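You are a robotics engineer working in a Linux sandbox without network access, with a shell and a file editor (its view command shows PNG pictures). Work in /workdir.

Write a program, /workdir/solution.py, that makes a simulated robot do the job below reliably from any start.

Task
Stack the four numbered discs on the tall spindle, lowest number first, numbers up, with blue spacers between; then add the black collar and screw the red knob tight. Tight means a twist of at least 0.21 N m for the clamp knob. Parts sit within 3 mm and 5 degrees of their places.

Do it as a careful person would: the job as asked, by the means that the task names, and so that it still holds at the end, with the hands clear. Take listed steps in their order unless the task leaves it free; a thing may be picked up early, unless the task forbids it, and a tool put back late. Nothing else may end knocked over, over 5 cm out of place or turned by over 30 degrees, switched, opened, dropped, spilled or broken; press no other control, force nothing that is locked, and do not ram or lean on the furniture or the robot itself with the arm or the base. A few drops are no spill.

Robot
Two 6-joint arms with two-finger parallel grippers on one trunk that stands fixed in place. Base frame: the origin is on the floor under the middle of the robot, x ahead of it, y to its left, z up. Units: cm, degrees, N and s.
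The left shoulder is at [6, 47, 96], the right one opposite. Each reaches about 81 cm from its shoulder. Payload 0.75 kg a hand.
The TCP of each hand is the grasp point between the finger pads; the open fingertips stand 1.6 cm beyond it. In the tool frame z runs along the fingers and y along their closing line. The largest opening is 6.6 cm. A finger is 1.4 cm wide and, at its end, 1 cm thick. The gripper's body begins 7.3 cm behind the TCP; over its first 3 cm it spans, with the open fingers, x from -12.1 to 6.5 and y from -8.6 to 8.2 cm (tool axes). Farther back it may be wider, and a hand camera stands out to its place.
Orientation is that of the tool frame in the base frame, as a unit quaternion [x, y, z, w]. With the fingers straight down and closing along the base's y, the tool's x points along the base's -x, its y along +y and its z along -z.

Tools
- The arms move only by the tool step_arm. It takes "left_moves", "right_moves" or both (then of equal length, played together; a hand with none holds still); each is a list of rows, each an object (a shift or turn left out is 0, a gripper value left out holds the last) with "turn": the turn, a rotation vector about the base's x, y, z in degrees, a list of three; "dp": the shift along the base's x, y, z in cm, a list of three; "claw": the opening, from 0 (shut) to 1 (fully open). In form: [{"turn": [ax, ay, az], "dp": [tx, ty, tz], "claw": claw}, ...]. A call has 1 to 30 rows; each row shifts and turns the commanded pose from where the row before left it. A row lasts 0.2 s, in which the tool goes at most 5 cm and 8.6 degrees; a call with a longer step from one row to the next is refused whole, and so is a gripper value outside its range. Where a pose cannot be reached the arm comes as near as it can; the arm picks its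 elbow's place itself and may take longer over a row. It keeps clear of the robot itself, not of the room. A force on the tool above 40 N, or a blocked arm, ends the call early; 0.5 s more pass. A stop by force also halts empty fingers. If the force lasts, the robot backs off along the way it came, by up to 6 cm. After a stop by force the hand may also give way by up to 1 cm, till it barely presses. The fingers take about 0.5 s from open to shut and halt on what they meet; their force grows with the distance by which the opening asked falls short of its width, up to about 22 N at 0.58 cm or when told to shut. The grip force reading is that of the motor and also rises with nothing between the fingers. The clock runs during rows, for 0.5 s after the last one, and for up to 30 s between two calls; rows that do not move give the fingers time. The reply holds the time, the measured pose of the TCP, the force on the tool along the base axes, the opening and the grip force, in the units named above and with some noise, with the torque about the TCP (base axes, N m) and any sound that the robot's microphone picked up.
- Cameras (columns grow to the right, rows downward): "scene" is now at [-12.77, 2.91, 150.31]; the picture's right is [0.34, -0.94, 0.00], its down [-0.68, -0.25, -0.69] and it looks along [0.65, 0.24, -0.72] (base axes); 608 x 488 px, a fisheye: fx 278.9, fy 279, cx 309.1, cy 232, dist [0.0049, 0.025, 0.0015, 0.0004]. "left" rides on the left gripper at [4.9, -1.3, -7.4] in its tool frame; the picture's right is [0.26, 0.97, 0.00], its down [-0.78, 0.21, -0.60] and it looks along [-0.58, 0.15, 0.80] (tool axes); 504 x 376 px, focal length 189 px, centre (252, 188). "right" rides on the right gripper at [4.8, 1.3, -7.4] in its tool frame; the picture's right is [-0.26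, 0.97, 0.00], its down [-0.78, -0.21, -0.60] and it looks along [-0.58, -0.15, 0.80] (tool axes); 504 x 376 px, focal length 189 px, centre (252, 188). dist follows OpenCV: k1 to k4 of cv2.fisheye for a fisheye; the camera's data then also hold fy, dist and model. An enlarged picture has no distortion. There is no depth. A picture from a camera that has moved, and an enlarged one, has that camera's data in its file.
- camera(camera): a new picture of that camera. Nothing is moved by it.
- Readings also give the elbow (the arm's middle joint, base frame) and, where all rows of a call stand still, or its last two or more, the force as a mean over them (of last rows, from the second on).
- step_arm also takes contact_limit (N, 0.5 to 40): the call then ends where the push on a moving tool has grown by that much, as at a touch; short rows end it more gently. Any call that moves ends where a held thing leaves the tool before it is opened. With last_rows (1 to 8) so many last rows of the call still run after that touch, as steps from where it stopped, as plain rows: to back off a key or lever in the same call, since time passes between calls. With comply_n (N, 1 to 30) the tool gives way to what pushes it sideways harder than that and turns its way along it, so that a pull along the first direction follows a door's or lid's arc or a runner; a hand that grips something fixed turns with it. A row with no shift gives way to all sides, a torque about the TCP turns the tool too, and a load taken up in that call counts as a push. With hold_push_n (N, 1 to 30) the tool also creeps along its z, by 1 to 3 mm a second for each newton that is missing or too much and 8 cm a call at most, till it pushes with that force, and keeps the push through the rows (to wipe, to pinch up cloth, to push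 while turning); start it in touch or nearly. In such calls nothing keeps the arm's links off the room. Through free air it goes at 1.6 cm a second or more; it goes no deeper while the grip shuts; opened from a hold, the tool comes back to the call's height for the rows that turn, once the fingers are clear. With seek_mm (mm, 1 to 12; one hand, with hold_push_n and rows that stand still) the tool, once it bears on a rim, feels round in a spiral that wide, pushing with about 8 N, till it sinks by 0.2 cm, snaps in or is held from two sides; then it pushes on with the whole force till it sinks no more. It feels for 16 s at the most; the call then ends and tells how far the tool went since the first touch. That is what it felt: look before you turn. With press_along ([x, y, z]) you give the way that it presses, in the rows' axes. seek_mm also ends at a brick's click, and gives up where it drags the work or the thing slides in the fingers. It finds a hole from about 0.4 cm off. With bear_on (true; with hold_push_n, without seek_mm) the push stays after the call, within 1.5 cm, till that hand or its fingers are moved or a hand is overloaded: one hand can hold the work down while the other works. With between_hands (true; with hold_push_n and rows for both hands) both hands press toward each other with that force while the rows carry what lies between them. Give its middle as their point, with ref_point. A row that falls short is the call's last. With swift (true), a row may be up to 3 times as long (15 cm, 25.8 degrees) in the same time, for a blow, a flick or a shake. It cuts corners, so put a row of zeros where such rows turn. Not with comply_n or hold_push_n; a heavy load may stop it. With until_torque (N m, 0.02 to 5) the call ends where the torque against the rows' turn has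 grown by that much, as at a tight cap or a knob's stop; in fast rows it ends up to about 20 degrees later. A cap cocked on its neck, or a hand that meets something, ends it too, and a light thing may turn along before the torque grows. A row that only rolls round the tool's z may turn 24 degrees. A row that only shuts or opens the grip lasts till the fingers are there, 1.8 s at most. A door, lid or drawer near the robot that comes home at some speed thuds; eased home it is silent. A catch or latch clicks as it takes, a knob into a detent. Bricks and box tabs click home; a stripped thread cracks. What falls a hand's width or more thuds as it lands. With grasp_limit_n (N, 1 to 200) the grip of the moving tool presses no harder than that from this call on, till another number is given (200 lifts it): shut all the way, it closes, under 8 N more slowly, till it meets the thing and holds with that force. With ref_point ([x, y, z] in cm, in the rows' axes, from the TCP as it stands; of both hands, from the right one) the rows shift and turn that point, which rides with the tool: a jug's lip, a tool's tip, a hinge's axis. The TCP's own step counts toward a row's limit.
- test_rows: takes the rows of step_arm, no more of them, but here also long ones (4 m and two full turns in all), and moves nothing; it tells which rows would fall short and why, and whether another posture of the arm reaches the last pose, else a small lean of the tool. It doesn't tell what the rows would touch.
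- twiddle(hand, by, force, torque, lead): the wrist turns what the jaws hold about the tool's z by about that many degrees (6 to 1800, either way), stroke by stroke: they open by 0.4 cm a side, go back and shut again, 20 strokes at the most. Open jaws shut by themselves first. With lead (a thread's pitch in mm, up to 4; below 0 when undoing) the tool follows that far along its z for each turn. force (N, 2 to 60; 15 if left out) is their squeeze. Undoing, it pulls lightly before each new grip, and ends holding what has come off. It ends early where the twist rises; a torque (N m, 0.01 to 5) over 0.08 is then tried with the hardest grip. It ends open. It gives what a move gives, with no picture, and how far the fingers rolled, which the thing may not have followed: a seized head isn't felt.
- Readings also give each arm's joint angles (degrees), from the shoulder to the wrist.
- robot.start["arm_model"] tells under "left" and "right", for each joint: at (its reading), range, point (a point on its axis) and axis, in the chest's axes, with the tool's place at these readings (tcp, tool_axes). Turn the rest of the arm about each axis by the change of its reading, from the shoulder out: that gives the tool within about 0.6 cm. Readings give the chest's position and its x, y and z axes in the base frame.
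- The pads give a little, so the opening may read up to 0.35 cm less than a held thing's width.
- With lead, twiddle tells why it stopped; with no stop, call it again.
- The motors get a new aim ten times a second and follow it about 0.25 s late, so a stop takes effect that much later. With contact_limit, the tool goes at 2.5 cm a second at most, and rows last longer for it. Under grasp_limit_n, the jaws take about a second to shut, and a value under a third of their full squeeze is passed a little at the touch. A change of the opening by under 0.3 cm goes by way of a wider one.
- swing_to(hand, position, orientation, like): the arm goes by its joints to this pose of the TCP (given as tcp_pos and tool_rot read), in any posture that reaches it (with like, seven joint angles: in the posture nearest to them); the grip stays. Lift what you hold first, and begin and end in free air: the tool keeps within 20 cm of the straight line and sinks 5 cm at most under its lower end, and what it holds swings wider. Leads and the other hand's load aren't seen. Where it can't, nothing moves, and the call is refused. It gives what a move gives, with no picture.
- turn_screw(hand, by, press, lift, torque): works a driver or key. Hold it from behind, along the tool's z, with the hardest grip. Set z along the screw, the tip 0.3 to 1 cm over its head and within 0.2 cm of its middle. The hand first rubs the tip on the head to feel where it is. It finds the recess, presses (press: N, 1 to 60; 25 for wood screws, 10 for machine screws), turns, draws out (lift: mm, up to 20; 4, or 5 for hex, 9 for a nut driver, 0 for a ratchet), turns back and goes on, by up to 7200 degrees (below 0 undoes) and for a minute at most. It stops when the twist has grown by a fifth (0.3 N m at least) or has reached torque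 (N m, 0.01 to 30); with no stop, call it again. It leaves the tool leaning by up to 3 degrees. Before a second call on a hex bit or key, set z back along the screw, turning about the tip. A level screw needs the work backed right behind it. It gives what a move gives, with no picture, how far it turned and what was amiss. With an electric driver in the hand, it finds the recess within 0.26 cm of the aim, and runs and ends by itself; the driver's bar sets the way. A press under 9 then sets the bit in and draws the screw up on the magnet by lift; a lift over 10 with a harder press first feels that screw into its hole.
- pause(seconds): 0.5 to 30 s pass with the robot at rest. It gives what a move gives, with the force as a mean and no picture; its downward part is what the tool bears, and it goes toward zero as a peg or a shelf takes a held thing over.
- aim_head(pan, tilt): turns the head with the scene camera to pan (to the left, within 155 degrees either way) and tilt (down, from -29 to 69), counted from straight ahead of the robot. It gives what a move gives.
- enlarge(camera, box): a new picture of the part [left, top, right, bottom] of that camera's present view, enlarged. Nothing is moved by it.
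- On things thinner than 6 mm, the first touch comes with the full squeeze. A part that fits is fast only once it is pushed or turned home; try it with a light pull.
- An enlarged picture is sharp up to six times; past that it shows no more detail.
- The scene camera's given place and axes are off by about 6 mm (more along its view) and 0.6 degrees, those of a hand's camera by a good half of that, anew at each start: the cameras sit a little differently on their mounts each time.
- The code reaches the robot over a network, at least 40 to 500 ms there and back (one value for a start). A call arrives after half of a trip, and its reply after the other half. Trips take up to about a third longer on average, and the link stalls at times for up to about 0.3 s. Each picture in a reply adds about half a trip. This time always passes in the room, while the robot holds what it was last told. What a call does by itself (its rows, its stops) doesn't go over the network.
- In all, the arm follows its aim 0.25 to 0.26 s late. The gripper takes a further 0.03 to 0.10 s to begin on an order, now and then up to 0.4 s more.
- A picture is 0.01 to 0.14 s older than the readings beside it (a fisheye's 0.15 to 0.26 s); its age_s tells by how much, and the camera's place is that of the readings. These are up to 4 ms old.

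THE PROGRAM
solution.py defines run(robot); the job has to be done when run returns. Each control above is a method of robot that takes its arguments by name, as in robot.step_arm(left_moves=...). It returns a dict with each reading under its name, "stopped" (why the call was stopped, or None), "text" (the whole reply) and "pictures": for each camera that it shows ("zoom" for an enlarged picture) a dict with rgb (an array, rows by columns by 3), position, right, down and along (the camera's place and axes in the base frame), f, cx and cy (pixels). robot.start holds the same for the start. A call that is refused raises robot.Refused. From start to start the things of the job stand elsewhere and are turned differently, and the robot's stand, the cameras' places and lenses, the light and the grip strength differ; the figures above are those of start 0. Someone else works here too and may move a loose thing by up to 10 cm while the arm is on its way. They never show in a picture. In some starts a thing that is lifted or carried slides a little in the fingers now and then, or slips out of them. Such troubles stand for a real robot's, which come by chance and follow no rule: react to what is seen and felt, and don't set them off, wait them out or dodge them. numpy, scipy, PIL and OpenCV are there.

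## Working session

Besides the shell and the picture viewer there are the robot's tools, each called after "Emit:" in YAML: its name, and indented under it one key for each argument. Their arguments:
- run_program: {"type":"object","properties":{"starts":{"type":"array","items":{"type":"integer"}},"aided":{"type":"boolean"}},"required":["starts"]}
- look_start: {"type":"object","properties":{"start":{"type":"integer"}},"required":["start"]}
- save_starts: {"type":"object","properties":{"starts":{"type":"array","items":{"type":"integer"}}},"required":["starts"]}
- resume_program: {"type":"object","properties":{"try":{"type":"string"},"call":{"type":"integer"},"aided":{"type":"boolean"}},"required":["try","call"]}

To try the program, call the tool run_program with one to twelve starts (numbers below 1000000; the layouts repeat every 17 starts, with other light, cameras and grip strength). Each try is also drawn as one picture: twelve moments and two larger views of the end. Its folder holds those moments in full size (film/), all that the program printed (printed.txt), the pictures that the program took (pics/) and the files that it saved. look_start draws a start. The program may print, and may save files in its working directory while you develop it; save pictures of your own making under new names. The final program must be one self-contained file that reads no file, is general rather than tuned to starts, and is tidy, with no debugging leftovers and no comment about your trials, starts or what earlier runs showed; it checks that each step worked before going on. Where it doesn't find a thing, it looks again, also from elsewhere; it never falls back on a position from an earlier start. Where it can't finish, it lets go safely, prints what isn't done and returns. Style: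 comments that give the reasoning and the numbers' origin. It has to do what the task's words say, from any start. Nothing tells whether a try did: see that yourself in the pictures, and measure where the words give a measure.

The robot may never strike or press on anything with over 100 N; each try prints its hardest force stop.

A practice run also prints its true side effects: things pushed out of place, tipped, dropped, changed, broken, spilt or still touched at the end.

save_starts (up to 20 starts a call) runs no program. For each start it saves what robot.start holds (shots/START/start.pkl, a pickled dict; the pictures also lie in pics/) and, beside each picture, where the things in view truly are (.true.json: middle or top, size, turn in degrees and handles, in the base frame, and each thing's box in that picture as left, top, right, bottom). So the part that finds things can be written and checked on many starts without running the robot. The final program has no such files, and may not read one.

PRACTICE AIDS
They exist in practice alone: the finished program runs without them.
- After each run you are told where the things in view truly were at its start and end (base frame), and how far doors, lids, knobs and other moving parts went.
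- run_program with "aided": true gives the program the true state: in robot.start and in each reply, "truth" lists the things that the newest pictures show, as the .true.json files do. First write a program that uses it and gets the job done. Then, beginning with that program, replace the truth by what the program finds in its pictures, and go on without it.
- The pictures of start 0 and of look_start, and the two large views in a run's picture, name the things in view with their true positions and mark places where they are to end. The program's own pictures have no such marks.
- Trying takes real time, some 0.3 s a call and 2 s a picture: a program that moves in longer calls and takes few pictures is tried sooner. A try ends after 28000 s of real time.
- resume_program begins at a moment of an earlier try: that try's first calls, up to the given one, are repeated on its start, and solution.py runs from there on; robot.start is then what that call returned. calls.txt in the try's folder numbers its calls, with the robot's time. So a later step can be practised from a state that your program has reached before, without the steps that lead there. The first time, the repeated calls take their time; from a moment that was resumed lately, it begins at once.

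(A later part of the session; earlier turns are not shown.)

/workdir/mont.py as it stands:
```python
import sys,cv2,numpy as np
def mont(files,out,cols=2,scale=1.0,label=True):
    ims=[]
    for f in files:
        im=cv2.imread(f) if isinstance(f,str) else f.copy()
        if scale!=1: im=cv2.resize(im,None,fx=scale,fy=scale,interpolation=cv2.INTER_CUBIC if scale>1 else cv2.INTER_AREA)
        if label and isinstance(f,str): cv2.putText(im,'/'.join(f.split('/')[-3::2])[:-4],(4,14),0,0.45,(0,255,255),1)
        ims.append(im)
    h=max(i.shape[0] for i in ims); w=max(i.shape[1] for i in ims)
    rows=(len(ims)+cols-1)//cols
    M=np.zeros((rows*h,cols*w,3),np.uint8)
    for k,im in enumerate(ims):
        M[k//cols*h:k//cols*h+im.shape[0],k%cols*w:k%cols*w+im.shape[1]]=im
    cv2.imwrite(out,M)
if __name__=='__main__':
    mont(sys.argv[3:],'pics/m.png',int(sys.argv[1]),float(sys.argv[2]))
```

```bash
cd /workdir && cat src/c_room.py
```

```text
# ---------------------------------------------------------------- the bench and what stands on it

# The fixture's dimensions, measured in pictures. Places count from the foot of the spindle, on the table.
TABLE = 80.0
SLOTS, SLOT, TABLE_END = np.arange(-7.53, 13, 5), 0.78, 37.45
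PLATE = np.array([3.8, 3.21, 0.6])                 # the spindle's foot: half length, half width, height
POST, POST_TOP, ROD, ROD_TOP = 1.6, 5.3, 0.24, 15.3     # radius and top of the shoulder and of the rod
RACKS = np.array([[x, y, 5.71] for x in (-3.0, 9.0) for y in (13.88, 27.38)])    # the discs' middles
RADIUS = {"disc": 5.25, "spacer": 1.6, "collar": 2.2, "knob": 1.6}
HEIGHT = {"disc": 0.6, "spacer": 1.8, "collar": 1.2, "knob": 2.1}

# The hand as spheres (x, y, z, radius) in tool axes. A finger's y counts from its pad.
FINGER = np.array([[s * x, r, z, r] for s in (-1, 1) for x, z, r in (
    (0.2, 1.1, 0.5), (0.25, 0.3, 0.55), (0.35, -0.6, 0.65), (0.45, -1.6, 0.8), (0.8, -2.8, 1.1), (1.2, -4.5, 1.6),
    (1.2, -6.2, 1.6))])
BODY = np.array([[x, y, -8.9, 1.7] for x in (-0.9, 0.9) for y in np.linspace(-7.1, 7.1, 9)]            # rail
                + [[-9.3, 0, -10.7, 3.4], [-5, 0, -12.5, 2.2], [5.2, 0, -8.8, 2.3]]                    # housing, camera
                + [[0, 0, z, 3.2] for z in (-12.5, -16, -20)])                                         # wrist
MARGIN = 4.0        # kept in swings, where the arm trails its aim by up to 2 cm


def block(low, high):
    return np.add(low, high) / 2, np.subtract(high, low) / 2, None


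def drum(centre, radius, length, axis=2):
    return centre, np.array([radius, length / 2]), axis


def distance(points, solid):
    """From points to a block or drum; negative inside."""
    centre, half, axis = solid
    d = np.abs(points - centre)
    if axis is not None:
        d = np.stack([np.hypot(d[..., axis - 1], d[..., axis - 2]), d[..., axis]], -1)
    d = d - half
    return np.linalg.norm(np.maximum(d, 0), axis=-1) + np.minimum(d.max(-1), 0)


def hull(solid):
    """Points whose convex hull is the solid."""
    centre, half, axis = solid
    if axis is None:
        return centre + half * grid([-1, 1], [-1, 1], [-1, 1])
    along = np.eye(3)[axis]
    return np.vstack([circle(centre + s * half[1] * along, along, half[0], 20)[0] for s in (-1, 1)])


def spheres(arm, q, width):
    """Spheres that cover the arm in that posture, with what it holds."""
    p, R, elbow = arm.true(q)
    finger = FINGER + [0, width / 2, 0, 0]
    hand = np.vstack([finger, finger * [1, -1, 1, 1], BODY])
    links = np.vstack([np.linspace(p - HAND * R[:, 2], elbow, 7)[1:], np.linspace(elbow, arm.shoulder, 7)[1:4]])
    hand, load = (np.c_[p + balls[:, :3] @ R.T, balls[:, 3]] for balls in (hand, arm.load))
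    return np.vstack([hand, np.c_[links, np.full(len(links), 3.5)], load])


# A straight path through poses, begun in posture q; gap is its least clearance.
Way = collections.namedtuple("Way", "merit gap q poses")


def best(ways):
    return max(filter(None, ways), key=lambda way: way.merit, default=None)


class Thing:
    def __init__(self, kind, centre, number=None):
        self.kind, self.centre, self.number = kind, np.array(centre, float), number
        self.axis = 0 if kind == "disc" else 2      # discs stand on edge in their racks
        self.face = -X if kind == "disc" else Z     # the side that is to end on top
        self.place = self.up = None                 # its middle and that side in tool axes, while it is held

    def balls(self):
        """Spheres that cover it, about its own middle and with z along its axis."""
        radius, ball = RADIUS[self.kind], max(HEIGHT[self.kind] / 2, 1)
        return np.c_[circle(np.zeros(3), Z, radius - 0.8 * ball, int(4 * radius))[0], np.full(int(4 * radius), ball)]

    def solid(self):
        return drum(self.centre, RADIUS[self.kind], HEIGHT[self.kind], self.axis)

    def __str__(self):
        return self.kind if self.number is None else f"{self.kind} {self.number}"


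class Room:
    """Where things are, and how the arms get about between them."""

    def __init__(self, link):
        self.link = link
        self.left, self.right = Arm(link, "left"), Arm(link, "right")
        self.foot = None        # of the spindle
        self.loose = []         # things in the racks or on the table
        self.stack = []         # things on the spindle

    def other(self, arm):
        return self.left if arm is self.right else self.right

    def top(self):
        return self.foot[2] + POST_TOP + sum(HEIGHT[thing.kind] for thing in self.stack)

    def racks(self):
        """Each rack is a flange with two walls on it."""
        return [block(place - [half, 4.1, 0], place + [half, 4.1, height])
                for place in self.foot + RACKS * [1, 1, 0] for half, height in ((1.9, 0.4), (1.0, 2.8))]

    def spindle(self):
        return [block(self.foot - PLATE * [1, 1, 0], self.foot + PLATE),
                drum(self.foot + Z * POST_TOP / 2, POST, POST_TOP), drum(self.foot + Z * ROD_TOP / 2, ROD, ROD_TOP)]

    def things(self, but=None):
        return [thing.solid() for thing in self.loose + self.stack if thing is not but]

    def furniture(self):
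        platform = block([-50, -70, 0], [18, 70, 83.3])     # the robot's own
        if self.foot is None:
            return [platform, block([18, -100, 0], [100, 100, 97]), block([62, -100, 0], [100, 100, 200])]
        # Behind the slotted table stand a laptop and a test rig; the rig's button box lies a little nearer.
        return [platform, block(self.foot + [29, -100, 0], self.foot + [100, 100, 100]),
                block(self.foot + [23, -49, 0], self.foot + [40, -35, 7])] + self.racks() + self.spindle()

    def gaps(self, arm, path, width, working=None):
        """The arm's distance from everything else, for each posture of a path.

        When it is working on a thing, that thing does not count, nor does what the fingers are meant to come close to.
        """
        balls = np.array([spheres(arm, q, width) for q in path])
        if working:
            balls = balls[:, :balls.shape[1] - len(arm.load)]
        points = balls[..., :3]
        floor = np.min([points[..., 2] - TABLE] + [distance(points, thing.solid()) for thing in self.stack], 0)
        if working:     # heights are known best, so a gap to what lies underneath counts threefold
            floor = 3 * floor - 2 * balls[..., 3]
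            floor[:, :2 * len(FINGER)] = np.inf
        solids = self.furniture() + [thing.solid() for thing in self.loose if thing is not working]
        other = self.other(arm)
        theirs = spheres(other, other.joints(), other.width())
        theirs = theirs[:len(theirs) - len(other.load)] if working else theirs
        apart = (cdist(points.reshape(-1, 3), theirs[:, :3]) - theirs[:, 3]).min(1).reshape(floor.shape)
        return (np.min([floor, apart] + [distance(points, solid) for solid in solids], 0) - balls[..., 3]).min(1)

    def way(self, arm, poses, width, working):
        """The best Way to go straight through the poses (TCP, axes), or None."""
        ways = []
        for q in arm.postures(*poses[0]):
            path = [q]
            for pose in poses[1:]:
                path = path and arm.line(path[-1], *pose, 2.0, before=path[:-1])
            # With the wrist straight, small moves of the tool need large ones of two joints.
            bent = np.abs(np.array(path)[:, 4]).min() if path else 0
            if bent > 12:
                gap = self.gaps(arm, path, width, working).min()
                merit = min(gap, 3) - max(35 - bent, 0) / 20 - np.abs(q - arm.joints()).sum() / 1000
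                ways.append(Way(merit - abs(q[3]) / 400, gap, q, poses))
        return best(ways)

    def passable(self, arm, a, b):
        """Whether a swing from posture a to b is clear, and one that swing_to accepts."""
        path = np.linspace(a, b, 3 + int(np.abs(b - a).max() / 4))
        tcp = np.array([arm.forward(q)[0] for q in path])
        chord = np.linspace(tcp[0], tcp[-1], 20)
        if cdist(tcp, chord).min(1).max() > 18 or tcp[:, 2].min() < chord[:, 2].min() - 4:
            return False
        gap = self.gaps(arm, path, arm.width())
        # An end that lies within the margin has to be left briskly.
        ends = [gap[k] - 0.3 + 0.25 * np.linalg.norm(tcp - tcp[k], axis=1) for k in (0, -1)]
        return np.all(gap > np.minimum(MARGIN, np.minimum(*ends)))

    def routes(self, arm, start, goal):
        """Clear routes as lists of postures: the direct one, then by way of one or two raised postures."""
        if self.passable(arm, start, goal):
            yield [goal]
        vias = start + RANDOM.uniform(size=(150, 1)) * (goal - start) + [0, -12, -3, 0, 0, 0]
        vias = np.clip(vias + RANDOM.normal(size=vias.shape) * [12, 12, 15, 20, 20, 20], LOW, HIGH)
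        vias = vias[self.gaps(arm, vias, arm.width()) > MARGIN + 1]
        out, back = [], []
        for via in sorted(vias, key=lambda q: np.linalg.norm(q - start) + np.linalg.norm(q - goal)):
            leaves, arrives = self.passable(arm, start, via), self.passable(arm, via, goal)
            if leaves and arrives:
                yield [via, goal]
            out += [via] * int(leaves)
            back += [via] * int(arrives)
        for a, b in itertools.islice(itertools.product(out[:15], back[:15]), 200):
            if self.passable(arm, a, b):
                yield [a, b, goal]

    def travel(self, arm, goal):
        for _ in range(4):
            start = arm.joints()
            for route in self.routes(arm, start, goal):
                try:
                    for q in route:
                        arm.swing(q)
                    return
                except self.link.robot.Refused:
                    if np.abs(arm.joints() - start).max() > 1:
                        break
        raise Trouble(f"the {arm.name} arm finds no clear way")

    def park(self, arm):
        """Upright beside its shoulder, where it hides nothing from the scene camera."""
        goal = np.array([0.0, -50, 120, 0, 100, 0])
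        if np.abs(arm.joints() - goal).max() > 5:
            self.travel(arm, goal)
```

```bash
cd /workdir && cat src/d_see.py src/e_job.py src/x3.py lib.py
```

```text
# ---------------------------------------------------------------- seeing

# The scene camera's stated errors: 0.6 degrees, and 0.6 cm or somewhat more.
SCENE_SPREAD = np.diag([0.7] * 3 + [0.8] * 3)


def fingers(p, R, width, margin):
    """Corner points of the two wedge-shaped fingers."""
    corners = np.array([[x * (half + margin), width / 2 + y, z] for x in (-1, 1)
                        for half, thick, z in ((0.47, 0.2, 1.6 + margin), (2.7, 3.2, -4.5), (2.7, 3.2, -7))
                        for y in (-margin, thick + margin)])
    return [p + corners * [1, s, 1] @ R.T for s in (-1, 1)]


def slot_score(view, room, blur):
    """A function that rates camera corrections: dark lines where the slots show, and none where they are covered."""
    points = room.foot + grid(SLOTS, np.arange(-45, TABLE_END + 8, 1.2), [0])
    points = points[np.abs(view.ray(view.project(points)) @ view.R[:, 2]) > 0.4]
    bare = view.but(tone=np.zeros((2000, 2000), np.float32), centre=np.array([1000, 1000]), f=min(view.f, 600))
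    covered = ~bare.without(map(hull, room.racks() + room.spindle()[:1])).shows(points)
    weight = np.where(covered | (points[:, 1] > room.foot[1] + TABLE_END), -1.5, 1)
    weight *= bare.without(map(hull, room.things() + room.spindle()[1:])).shows(points)
    points, weight = points[weight != 0].astype(np.float32), weight[weight != 0]
    pixels = view.scale(room.foot + [0, 10, 0])
    size = 2 * int(max(1.2 * pixels, 9)) + 1
    dark = cv2.morphologyEx(view.whole, cv2.MORPH_BLACKHAT, cv2.getStructuringElement(cv2.MORPH_ELLIPSE, (size, size)))
    dark = cv2.GaussianBlur(np.minimum(dark / 0.3, 1), (0, 0), blur) - 0.3 + 0 * view.tone

    def score(by):
        q = (points - (view.C + by[:, None, 3:]).astype(np.float32)) @ (rot(by[:, :3]) @ view.R).astype(np.float32)
        return np.nan_to_num(sample(dark, view.centre + view.f * q[..., :2] / np.maximum(q[..., 2:], 1e-3))) @ weight
    return score


def landmarks(view, room):
    """The fixture's edges that the view should show, as (points, tangents, sign): slots first."""
    foot, ys = room.foot, (-45, TABLE_END - 1)
    slots = join(*[segment(foot + [x - s * SLOT / 2, ys[s < 0], 0], foot + [x - s * SLOT / 2, ys[s > 0], 0], 80)
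                   for x in SLOTS for s in (1, -1)])
    # The foot's straight sides, anticlockwise, short of its round corners.
    plate = join(*[segment(foot + PLATE * [a + 0.75 * b, b - 0.75 * a, 1], foot + PLATE * [a - 0.75 * b, b + 0.75 * a, 1], 14)
                   for a, b in ((1, 0), (0, 1), (-1, 0), (0, -1))])
    end = join(*[segment(foot + [x + 1, TABLE_END, 0], foot + [x + 4, TABLE_END, 0], 6) for x in SLOTS[:-1]])
    things = room.things() + room.racks()
    curves = [(slots, -1, things + room.spindle()), (plate, -1, things + room.spindle()[1:]), (end, 0, things)]
    for disc in room.loose:
        if disc.kind == "disc" and disc.axis == 0:
            out = X * np.sign(view.C[0] - disc.centre[0])
            points, tangents = circle(disc.centre + out * HEIGHT["disc"] / 2, out, RADIUS["disc"] - 0.08)
            free = points[:, 2] > foot[2] + 3.5
            nearer = [s for s in room.things(disc) if np.linalg.norm(s[0] - view.C) < np.linalg.norm(disc.centre - view.C)]
            if unit(view.C - disc.centre) @ out > 0.2:      # seen edge-on, face and rim run together
                curves.append(((points[free], tangents[free]), 1, nearer))
    seen = []
    for (points, tangents), sign, solids in curves:
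        keep = view.without(map(hull, solids)).shows(points) & (view.f / np.linalg.norm(points - view.C, axis=1) > 3.5)
        seen.append((points[keep], tangents[keep], sign))
    return seen


def locate(view, room, spread):
    """The camera's correction against the fixture (a Fit), or None if the picture does not bear it out."""
    start = None
    if np.linalg.norm(spread[:3]) > 0.8:
        start = search([slot_score(view, room, blur) for blur in (4, 3, 2, 1.5, 1.5, 1.5)], spread)
    curves = landmarks(view if start is None else view.moved(start), room)
    fit = fit_edges(lambda by: [(view.moved(by), *curve) for curve in curves], spread, (5, 3, 2), start)
    wanted = np.array([len(points) for points, _, _ in curves])
    # Slots alone would fit just as well one slot over, or anywhere along them.
    if fit.hits[0] > max(0.55 * wanted[0], 40) and fit.hits[1:].sum() > max(0.35 * wanted[1:].sum(), 10):
        return fit
    return None


class Eyes:
    """Takes pictures and gives them their true camera poses."""

    def __init__(self, room):
        self.room, self.link = room, room.link
        self.correction = np.zeros(6)       # of the scene camera's pose
        self.lenses = dict(self.link.last["pictures"])

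    def aim_head(self):
        self.link.call("aim_head", pan=-3, tilt=52)     # at the middle of where the hands can reach
        self.lenses["scene"] = self.link.call("camera", camera="scene")["pictures"]["scene"]

    def take(self, name, C, R, points):
        """The camera's picture, enlarged to show the points if there are any."""
        if points is None:
            return self.link.call("camera", camera=name)["pictures"][name]
        lens = self.lenses[name]
        d = (points - C) @ R
        r = np.hypot(d[:, 0], d[:, 1]) + 1e-9
        angle = np.arctan2(r, d[:, 2])
        if "dist" in lens:
            off = angle * np.polyval(np.r_[lens["dist"][::-1], 1], angle ** 2)
        else:
            off = np.tan(np.minimum(angle, 1.2))
        uv = [lens["cx"], lens["cy"]] + lens["f"] * d[:, :2] * (off / r)[:, None]
        size = np.array(lens["rgb"].shape[1::-1])
        half = np.clip(np.ptp(uv, axis=0) / 2, size[0] / 14, size / 2)      # sharpness ends at six times
        middle = np.clip((uv.min(0) + uv.max(0)) / 2, half, size - half)
        box = [int(v) for v in np.r_[middle - half, middle + half]]
        return self.link.call("enlarge", camera=name, box=box)["pictures"]["zoom"]

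    def scene(self, points):
        """An enlargement from the scene camera that shows those points, with the arms blanked out."""
        lens = View(self.lenses["scene"]).moved(self.correction)
        return View(self.take("scene", lens.C, lens.R, points)).moved(self.correction)

    def hand(self, arm, points=None):
        """A picture from the arm's camera."""
        start = self.link.robot.start
        first = View(start["pictures"][arm.name])
        p0, R0 = arm.read(start)
        p, R = arm.read()
        C, axes = arm.camera(arm.joints(), (p + R @ R0.T @ (first.C - p0), R @ R0.T @ first.R))
        view = View(self.take(arm.name, C, axes, points))
        C, axes = arm.camera(arm.joints(), (view.C, view.R))
        return view.but(C=C, R=axes, given=(view.C, view.R))

    def sight(self, arm):
        """A picture from an empty hand, which also goes into the arm's calibration if the fixture shows in it."""
        view, q = self.hand(arm), arm.joints()
        view = view.without(fingers(*arm.pose(), arm.width(), 0.5))
        for _ in range(2):      # the search is a random one
            fit = locate(view, self.room, arm.camera_spread(q, view.given))
            if fit:
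                view = view.moved(fit.x)
                arm.calibrate(q, view.given, view.C, view.R, fit.covariance)
                break
        return view


# ---------------------------------------------------------------- the job

DEEP = 4.2          # TCP to a held disc's middle: the fingertips then stay 1 cm clear of a spacer under it
HANDOVER = np.array([33.0, 0, 108])     # in easy reach of both hands, and above everything on the table
# (bearing from the shoulder's side, lean, roll) of the calibration views. Rolls part the camera's mounting from the
# joints' errors, and leans part the joints from each other.
LOOKOUTS = [(0, 20, 0), (0, 20, -90), (0, 20, 90), (0, 20, 160), (45, 50, 180), (20, 35, 60), (-35, 50, 0),
            (-60, 45, 90)]


def pointing(bearing, lean):
    """Tool axes for fingers that lean out of the vertical toward a bearing, about their level closing line."""
    return frame(-Z, heading(bearing + 90)) @ about("y", -lean)


class Job:
    def __init__(self, robot):
        self.link = Link(robot)
        self.room = Room(self.link)
        self.eyes = Eyes(self.room)
        self.left, self.right = self.room.left, self.room.right

    def look_from(self, arm, target, bearing, lean, roll):
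        """Point the tool at a target from about 22 cm off, leaning more if need be. False if it cannot be done."""
        bearing = np.degrees(np.arctan2(*(target - arm.shoulder)[1::-1])) + arm.side * bearing
        for more, away in itertools.product((0, 10, 20, 30), (22, 26, 30)):
            R = pointing(bearing, lean + more) @ about("z", roll)
            options = [q for q in arm.postures(target - away * R[:, 2], R)
                       if abs(q[4]) > 12 and self.room.gaps(arm, [q], OPEN)[0] > MARGIN]
            if options:
                self.room.travel(arm, min(options, key=lambda q: np.abs(q - arm.joints()).sum()))
                return True
        return False

    def calibrate(self, arm, target):
        for lookout in LOOKOUTS:
            if self.look_from(arm, self.room.foot + target, *lookout):
                self.eyes.sight(arm)
        if len(arm.sightings) < 5:
            raise Trouble(f"the {arm.name} camera does not find the fixture")
        self.room.park(arm)

    # ------------------------------------------------------------ discs

    def rack_way(self, arm, disc):
        """How to grip a disc by its rim, and lift it out: the fingers come in within the disc's plane."""
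        ways = []
        # The left hand keeps the disc upright, so it may also grip off the middle, which clears a neighbour better.
        for lean, side, share in itertools.product(range(0, 66, 5), (1, -1), (1, 0.4) if arm is self.left else (1,)):
            R = frame(about("x", -arm.side * lean) @ -Z, side * X)
            p = disc.centre + DEEP * about("x", -arm.side * lean * share) @ Z
            way = self.room.way(arm, [(p - 6 * R[:, 2], R), (p, R), (p + 3.5 * Z, R), (p + 6 * Z - 2 * R[:, 2], R)],
                                3.0, disc)
            ways.append(way and way._replace(merit=way.merit - lean / 100 - (1 - share) / 2))
        return best(ways)

    def disc_way(self, disc, up):
        """How the right hand lowers a disc over the rod and draws back; up is the tool's y that has to be on top."""
        ways = []
        for bearing in range(40, 171, 10):
            R = frame(heading(bearing), up * Z)
            p = self.room.foot * [1, 1, 0] - DEEP * R[:, 2]
            low = max(self.room.top() + 0.8, TABLE + 9.8)       # the hand's rail hangs 8.6 below the TCP
            ways.append(self.room.way(self.right, [(p + (TABLE + ROD_TOP + 5) * Z, R), (p + low * Z, R),
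                                                   (p + low * Z - 5 * R[:, 2], R)], 0.6, disc))
        return best(ways)

    def close_on(self, arm, thing):
        """Shut the fingers and note how the thing then lies in them."""
        arm.grip(0)
        p, R = arm.pose()
        thing.place, thing.up = (thing.centre - p) @ R * [1, 0, 1], thing.face @ R
        arm.load = np.c_[thing.place + thing.balls()[:, :3] @ frame(thing.up, [0.6, 0.7, 0.1]).T, thing.balls()[:, 3]]

    def pick(self, arm, thing, way, width):
        arm.grip(width)
        self.room.travel(arm, way.q)
        self.note('before', arm, thing)
        arm.glide(*way.poses[1])
        arm.settle(*way.poses[1])
        self.close_on(arm, thing)
        self.note('gripped', arm, thing)
        self.room.loose.remove(thing)
        for pose in way.poses[2:]:
            arm.glide(*pose)
        self.note('lifted', arm, thing)

    def hand_over(self, disc, up):
        left, right, room = self.left, self.right, self.room
        R = frame(about("x", -55) @ -Z, -X * np.sign(disc.up[1]))
        p = HANDOVER - R @ disc.place
        room.travel(left, room.way(left, [(p, R), (p - 6 * R[:, 2], R)], 0.6, disc).q)
        self.note('offered', left, disc)
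        p, R = left.pose()
        disc.centre, disc.face = p + R @ disc.place, R @ disc.up
        R2 = frame(np.cross(disc.face, about("x", -35) @ Z), up * disc.face)
        R2 = frame(R2[:, 2] * np.sign(R2[1, 2]), up * disc.face)
        p2 = disc.centre - DEEP * R2[:, 2]
        right.grip(3.0)
        room.travel(right, room.way(right, [(p2 - 8 * R2[:, 2], R2), (p2, R2)], 3.0, disc).q)
        self.note('taking', right, disc)
        right.glide(p2, R2)
        right.settle(p2, R2)
        self.close_on(right, disc)
        left.grip(3.0)
        left.load = left.load[:0]
        left.glide(p - 7 * R[:, 2], R)
        self.note('taken', right, disc)
        room.park(left)

    def thread(self, thing, way):
        arm, room = self.right, self.room
        R = way.poses[0][1]
        room.travel(arm, way.q)
        self.note('above', arm, thing)
        at = lambda z: np.r_[room.foot[:2], z + HEIGHT[thing.kind] / 2] - R @ thing.place
        tip = TABLE + ROD_TOP
        arm.glide(at(tip + 0.5), R)
        arm.settle(at(tip + 0.4), R, 0.05)
        self.note('hover', arm, thing)
        e = self.cheat(arm, thing)
        arm.settle(at(tip + 0.4), R, 0.05)
        self.note('hover2', arm, thing)
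        for dz in (0.1, -0.2, -0.5, -0.9):
            s = arm.glide(at(tip + dz), R, 0.15, free=False)
            self.say('down', dz, s, arm.pose()[0] - at(tip + dz), self.link.last['right_contact_force'], arm.width())
        self.note('on', arm, thing)
        return at

    def place_disc(self, disc):
        arm, room = self.right, self.room
        way = self.disc_way(disc, np.sign(disc.up[1]))
        at = self.thread(disc, way)
        R = way.poses[0][1]
        low = way.poses[1][0][2] - 0.3
        s = arm.glide(at(low), R, 0.5, free=False)
        self.say('low', s, arm.pose()[0] - at(low), self.link.last['right_contact_force'])
        self.note('low', arm, disc)
        width = min(0.6 + 2 * (low - room.top() + 0.05), OPEN)
        arm.play([{"claw": w / OPEN} for w in np.linspace(0.6, width, 8)] + [{}])
        self.note('opened', arm, disc)
        arm.load = arm.load[:0]
        arm.glide(arm.pose()[0] - 5 * R[:, 2], R)
        self.stacked(disc)
        arm.glide(arm.pose()[0] + 6 * Z, R, 2)

    def stacked(self, thing):
        self.note('placed', self.right, thing)
        thing.centre, thing.axis = np.r_[self.room.foot[:2], self.room.top() + HEIGHT[thing.kind] / 2], 2
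        self.room.stack.append(thing)

    def disc(self, disc):
        way = self.rack_way(self.right, disc)
        if way and way.gap > 2.5:
            self.pick(self.right, disc, way, 3.0)
        else:
            self.room.park(self.right)
            self.pick(self.left, disc, self.rack_way(self.left, disc), 3.0)
            self.hand_over(disc, -1)
        self.place_disc(disc)

    # ------------------------------------------------------------ small parts

    def part_pose(self, thing, centre, bearing, lean):
        """The tool's pose for a small part: the fingertips reach to 0.25 cm above its underside."""
        R = pointing(bearing, lean)
        rise = HEIGHT[thing.kind] / 2 - 0.25 - 0.5 * abs(np.sin(np.radians(lean)))
        return centre - (1.6 - rise / np.cos(np.radians(lean))) * R[:, 2], R

    def table_way(self, arm, thing, lean):
        ways = []
        for bearing in range(0, 360, 15):
            p, R = self.part_pose(thing, thing.centre, bearing, lean)
            ways.append(self.room.way(arm, [(p - 7 * R[:, 2], R), (p, R), (p - 3 * R[:, 2] + 3 * Z, R)],
                                      2 * RADIUS[thing.kind] + 1.6, thing))
        return best(ways)

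    def rod_way(self, thing, lean):
        ways = []
        for bearing in range(0, 360, 15):
            p, R = self.part_pose(thing, self.room.foot * [1, 1, 0] + Z * HEIGHT[thing.kind] / 2, bearing, lean)
            low = max(self.room.top(), TABLE + 7)
            ways.append(self.room.way(self.right, [(p + (TABLE + ROD_TOP + 3) * Z, R), (p + low * Z, R)],
                                      2 * RADIUS[thing.kind], thing))
        return best(ways)

    def part(self, thing):
        arm, room = self.right, self.room
        for lean in (0, 15, -15, 30, -30):
            get, put = self.table_way(arm, thing, lean), self.rod_way(thing, lean)
            if get and put and get.gap > 0.7 and put.gap > 0.5:
                break
        self.say(thing, lean, get.gap, get.q, put.gap, put.q)
        self.pick(arm, thing, get, 2 * RADIUS[thing.kind] + 1.6)
        put = self.rod_way(thing, lean)
        R = put.poses[0][1]
        at = self.thread(thing, put)
        if thing.kind == "knob":
            return
        low = max(room.top() + 0.1, TABLE + 7)
        s = arm.glide(at(low), R, 0.5, free=False)
        self.say('low', s, arm.pose()[0] - at(low), self.link.last['right_contact_force'])
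        arm.grip(2 * RADIUS[thing.kind] + 1.6)
        arm.load = arm.load[:0]
        arm.glide(*put.poses[0], 2)
        self.stacked(thing)
import pickle,traceback
np.set_printoptions(precision=2,suppress=True,linewidth=170)
OUT=open('log.txt','w'); LOG=[]
def say(self,*a): print('%.0f'%self.link.last['time_s'],*a,file=OUT,flush=True)
def near(self,kind,c):
    T=[t for t in self.link.last['truth'] if kind in t['name']]
    return min(T,key=lambda t:np.linalg.norm(t['centre']-c)) if T else None
def note(self,tag,arm,thing):
    p,R=arm.pose(); c=thing.centre if tag in('before','taking') else p+R@thing.place
    if tag=='placed': c=self.room.foot+Z*8
    v=w=None
    if tag not in('gripped',):
        v=self.eyes.scene(c+grid([-4,4],[-4,4],[-4,4])); t=near(self,thing.kind,c)
        w=self.eyes.hand(arm); t=near(self,thing.kind,c) or t
        if tag in('hover2','above'): z=self.eyes.hand(arm,c+grid([-2,2],[-2,2],[-2,2]))
        else: z=None
        LOG.append(dict(tag=tag,arm=arm.name,kind=thing.kind,c=c,p=p,R=R,q=arm.joints(),errors=arm.errors,width=arm.width(),truth=t,place=thing.place,up=thing.up,top=self.room.top(),
            views=[x and {k:(y.astype(np.uint8) if k=='rgb' else y) for k,y in x.__dict__.items() if k not in('tone','whole')} for x in(v,w,z)]))
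    else: t=None
    L=self.link.last
    say(self,tag,arm.name,thing,'est',c,'err',t and (np.array(t['centre'])-c,t['tilt']),'w',arm.width(),'F',L[arm.name+'_contact_force'],L[arm.name+'_gripper_force'])
    self.t=t
def cheat(self,arm,thing):
    p,R=arm.pose(); thing.place=(np.array(self.t['centre'])-p)@R
Job.say,Job.note,Job.cheat=say,note,cheat
def run(robot):
    j=Job(robot); room=j.room; T=robot.start['truth']
    D=np.array([t['centre'] for t in T if 'disc' in t['name']]); S=np.array([D[:,0].min()+3.0,D[:,1].min()-13.88,80])
    try:
        for a in(room.right,room.left): room.park(a)
        j.eyes.aim_head(); room.foot=S
        discs=[Thing('disc',c,n) for c,n in zip(S+RACKS,(23,21,22,24))] if 0 else [Thing('disc',c,{(0,0):23,(1,0):21,(0,1):22,(1,1):24}[c[0]>S[0],c[1]>S[1]+20]) for c in S+RACKS]
        room.loose=discs+[Thing(t['name'].split()[-1],t['centre']) for t in T if 'disc' not in t['name']]
        j.calibrate(j.right,np.array([0,0,2])); j.calibrate(j.left,np.array([3,19,2]))
        say(j,j.right.errors,j.left.errors,len(j.right.sightings),len(j.left.sightings))
        first=lambda k:[t for t in room.loose if t.kind==k][0]
        for d in sorted(discs,key=lambda d:d.number):
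            j.disc(d); j.part(first('spacer' if d.number<24 else 'collar'))
        j.part(first('knob'))
        r=j.link.call('twiddle',hand='right',by=1800,lead=0.8,torque=0.3); say(j,r['text'])
    except Exception: say(j,traceback.format_exc())
    pickle.dump((S,LOG),open('log.pkl','wb'))
import glob,pickle,json,sys,time
for f in sorted(glob.glob('/workdir/src/[a-h]_*.py')): exec(compile(open(f).read(),f,'exec'))
from mont import mont
np.set_printoptions(precision=2,suppress=True,linewidth=190)
class Fake:
    class Refused(Exception): pass
    def __init__(s,start): s.start=start
def fake(n): return Link(Fake(pickle.load(open(f'/workdir/shots/{n%17}/start.pkl','rb'))))
def truth(n):
    th={}
    for c in ['scene','left','right']:
        for t in json.load(open(f'/workdir/shots/{n%17}/pics/000_{c}.true.json'))['things']: th[(t['name'].split()[-1],tuple(t['centre']))]=1
    if n%17==0: th[('collar',(58.5,14.5,80.6))]=1
    D=np.array([c for k,c in th if k=='disc'])
    return np.array([D[:,0].min()+3.0,D[:,1].min()-13.87,80]),[(k,np.array(c)) for k,c in th]
def setq(arm,q):
    p,R,_=arm.forward(q); L=arm.link.last
    L[arm.name+'_tcp_pos']=p; L[arm.name+'_tool_rot']=Rotation.from_matrix(R).as_quat(); L[arm.name+'_joint angles']=np.insert(q,2,0)
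def dots(im,view,P,col=(0,0,255),k=1):
    for t in (view.project(np.asarray(P).reshape(-1,3))+.5)*k:
        if abs(t).max()<1e4: cv2.circle(im,(int(t[0]),int(t[1])),0,col)
def bgr(view,k=1):
    im=np.ascontiguousarray(view.rgb[:,:,::-1].astype(np.uint8))
    return cv2.resize(im,None,fx=k,fy=k,interpolation=cv2.INTER_CUBIC) if k!=1 else im
def q_from_picture(a,pic,near):
    st=a.link.robot.start; first=View(st['pictures'][a.name]); p0,R0=a.read(st); v=View(pic)
    R=v.R@first.R.T@R0; p=v.C-R@R0.T@(first.C-p0)
    return min(a.inverse(p,R),key=lambda q:np.abs(q-near).sum())
def survey_data(n):
    import re
    S,L=pickle.load(open(f'/workdir/runs/008_start{n}/log.pkl','rb'))
    Q=[np.array(re.search(r'\[(.*?)\]',l).group(1).split(),float) for l in open(f'/workdir/runs/008_start{n}/log.txt') if '[' in l]
    return S+[-.2,-.02,0],L,Q
```

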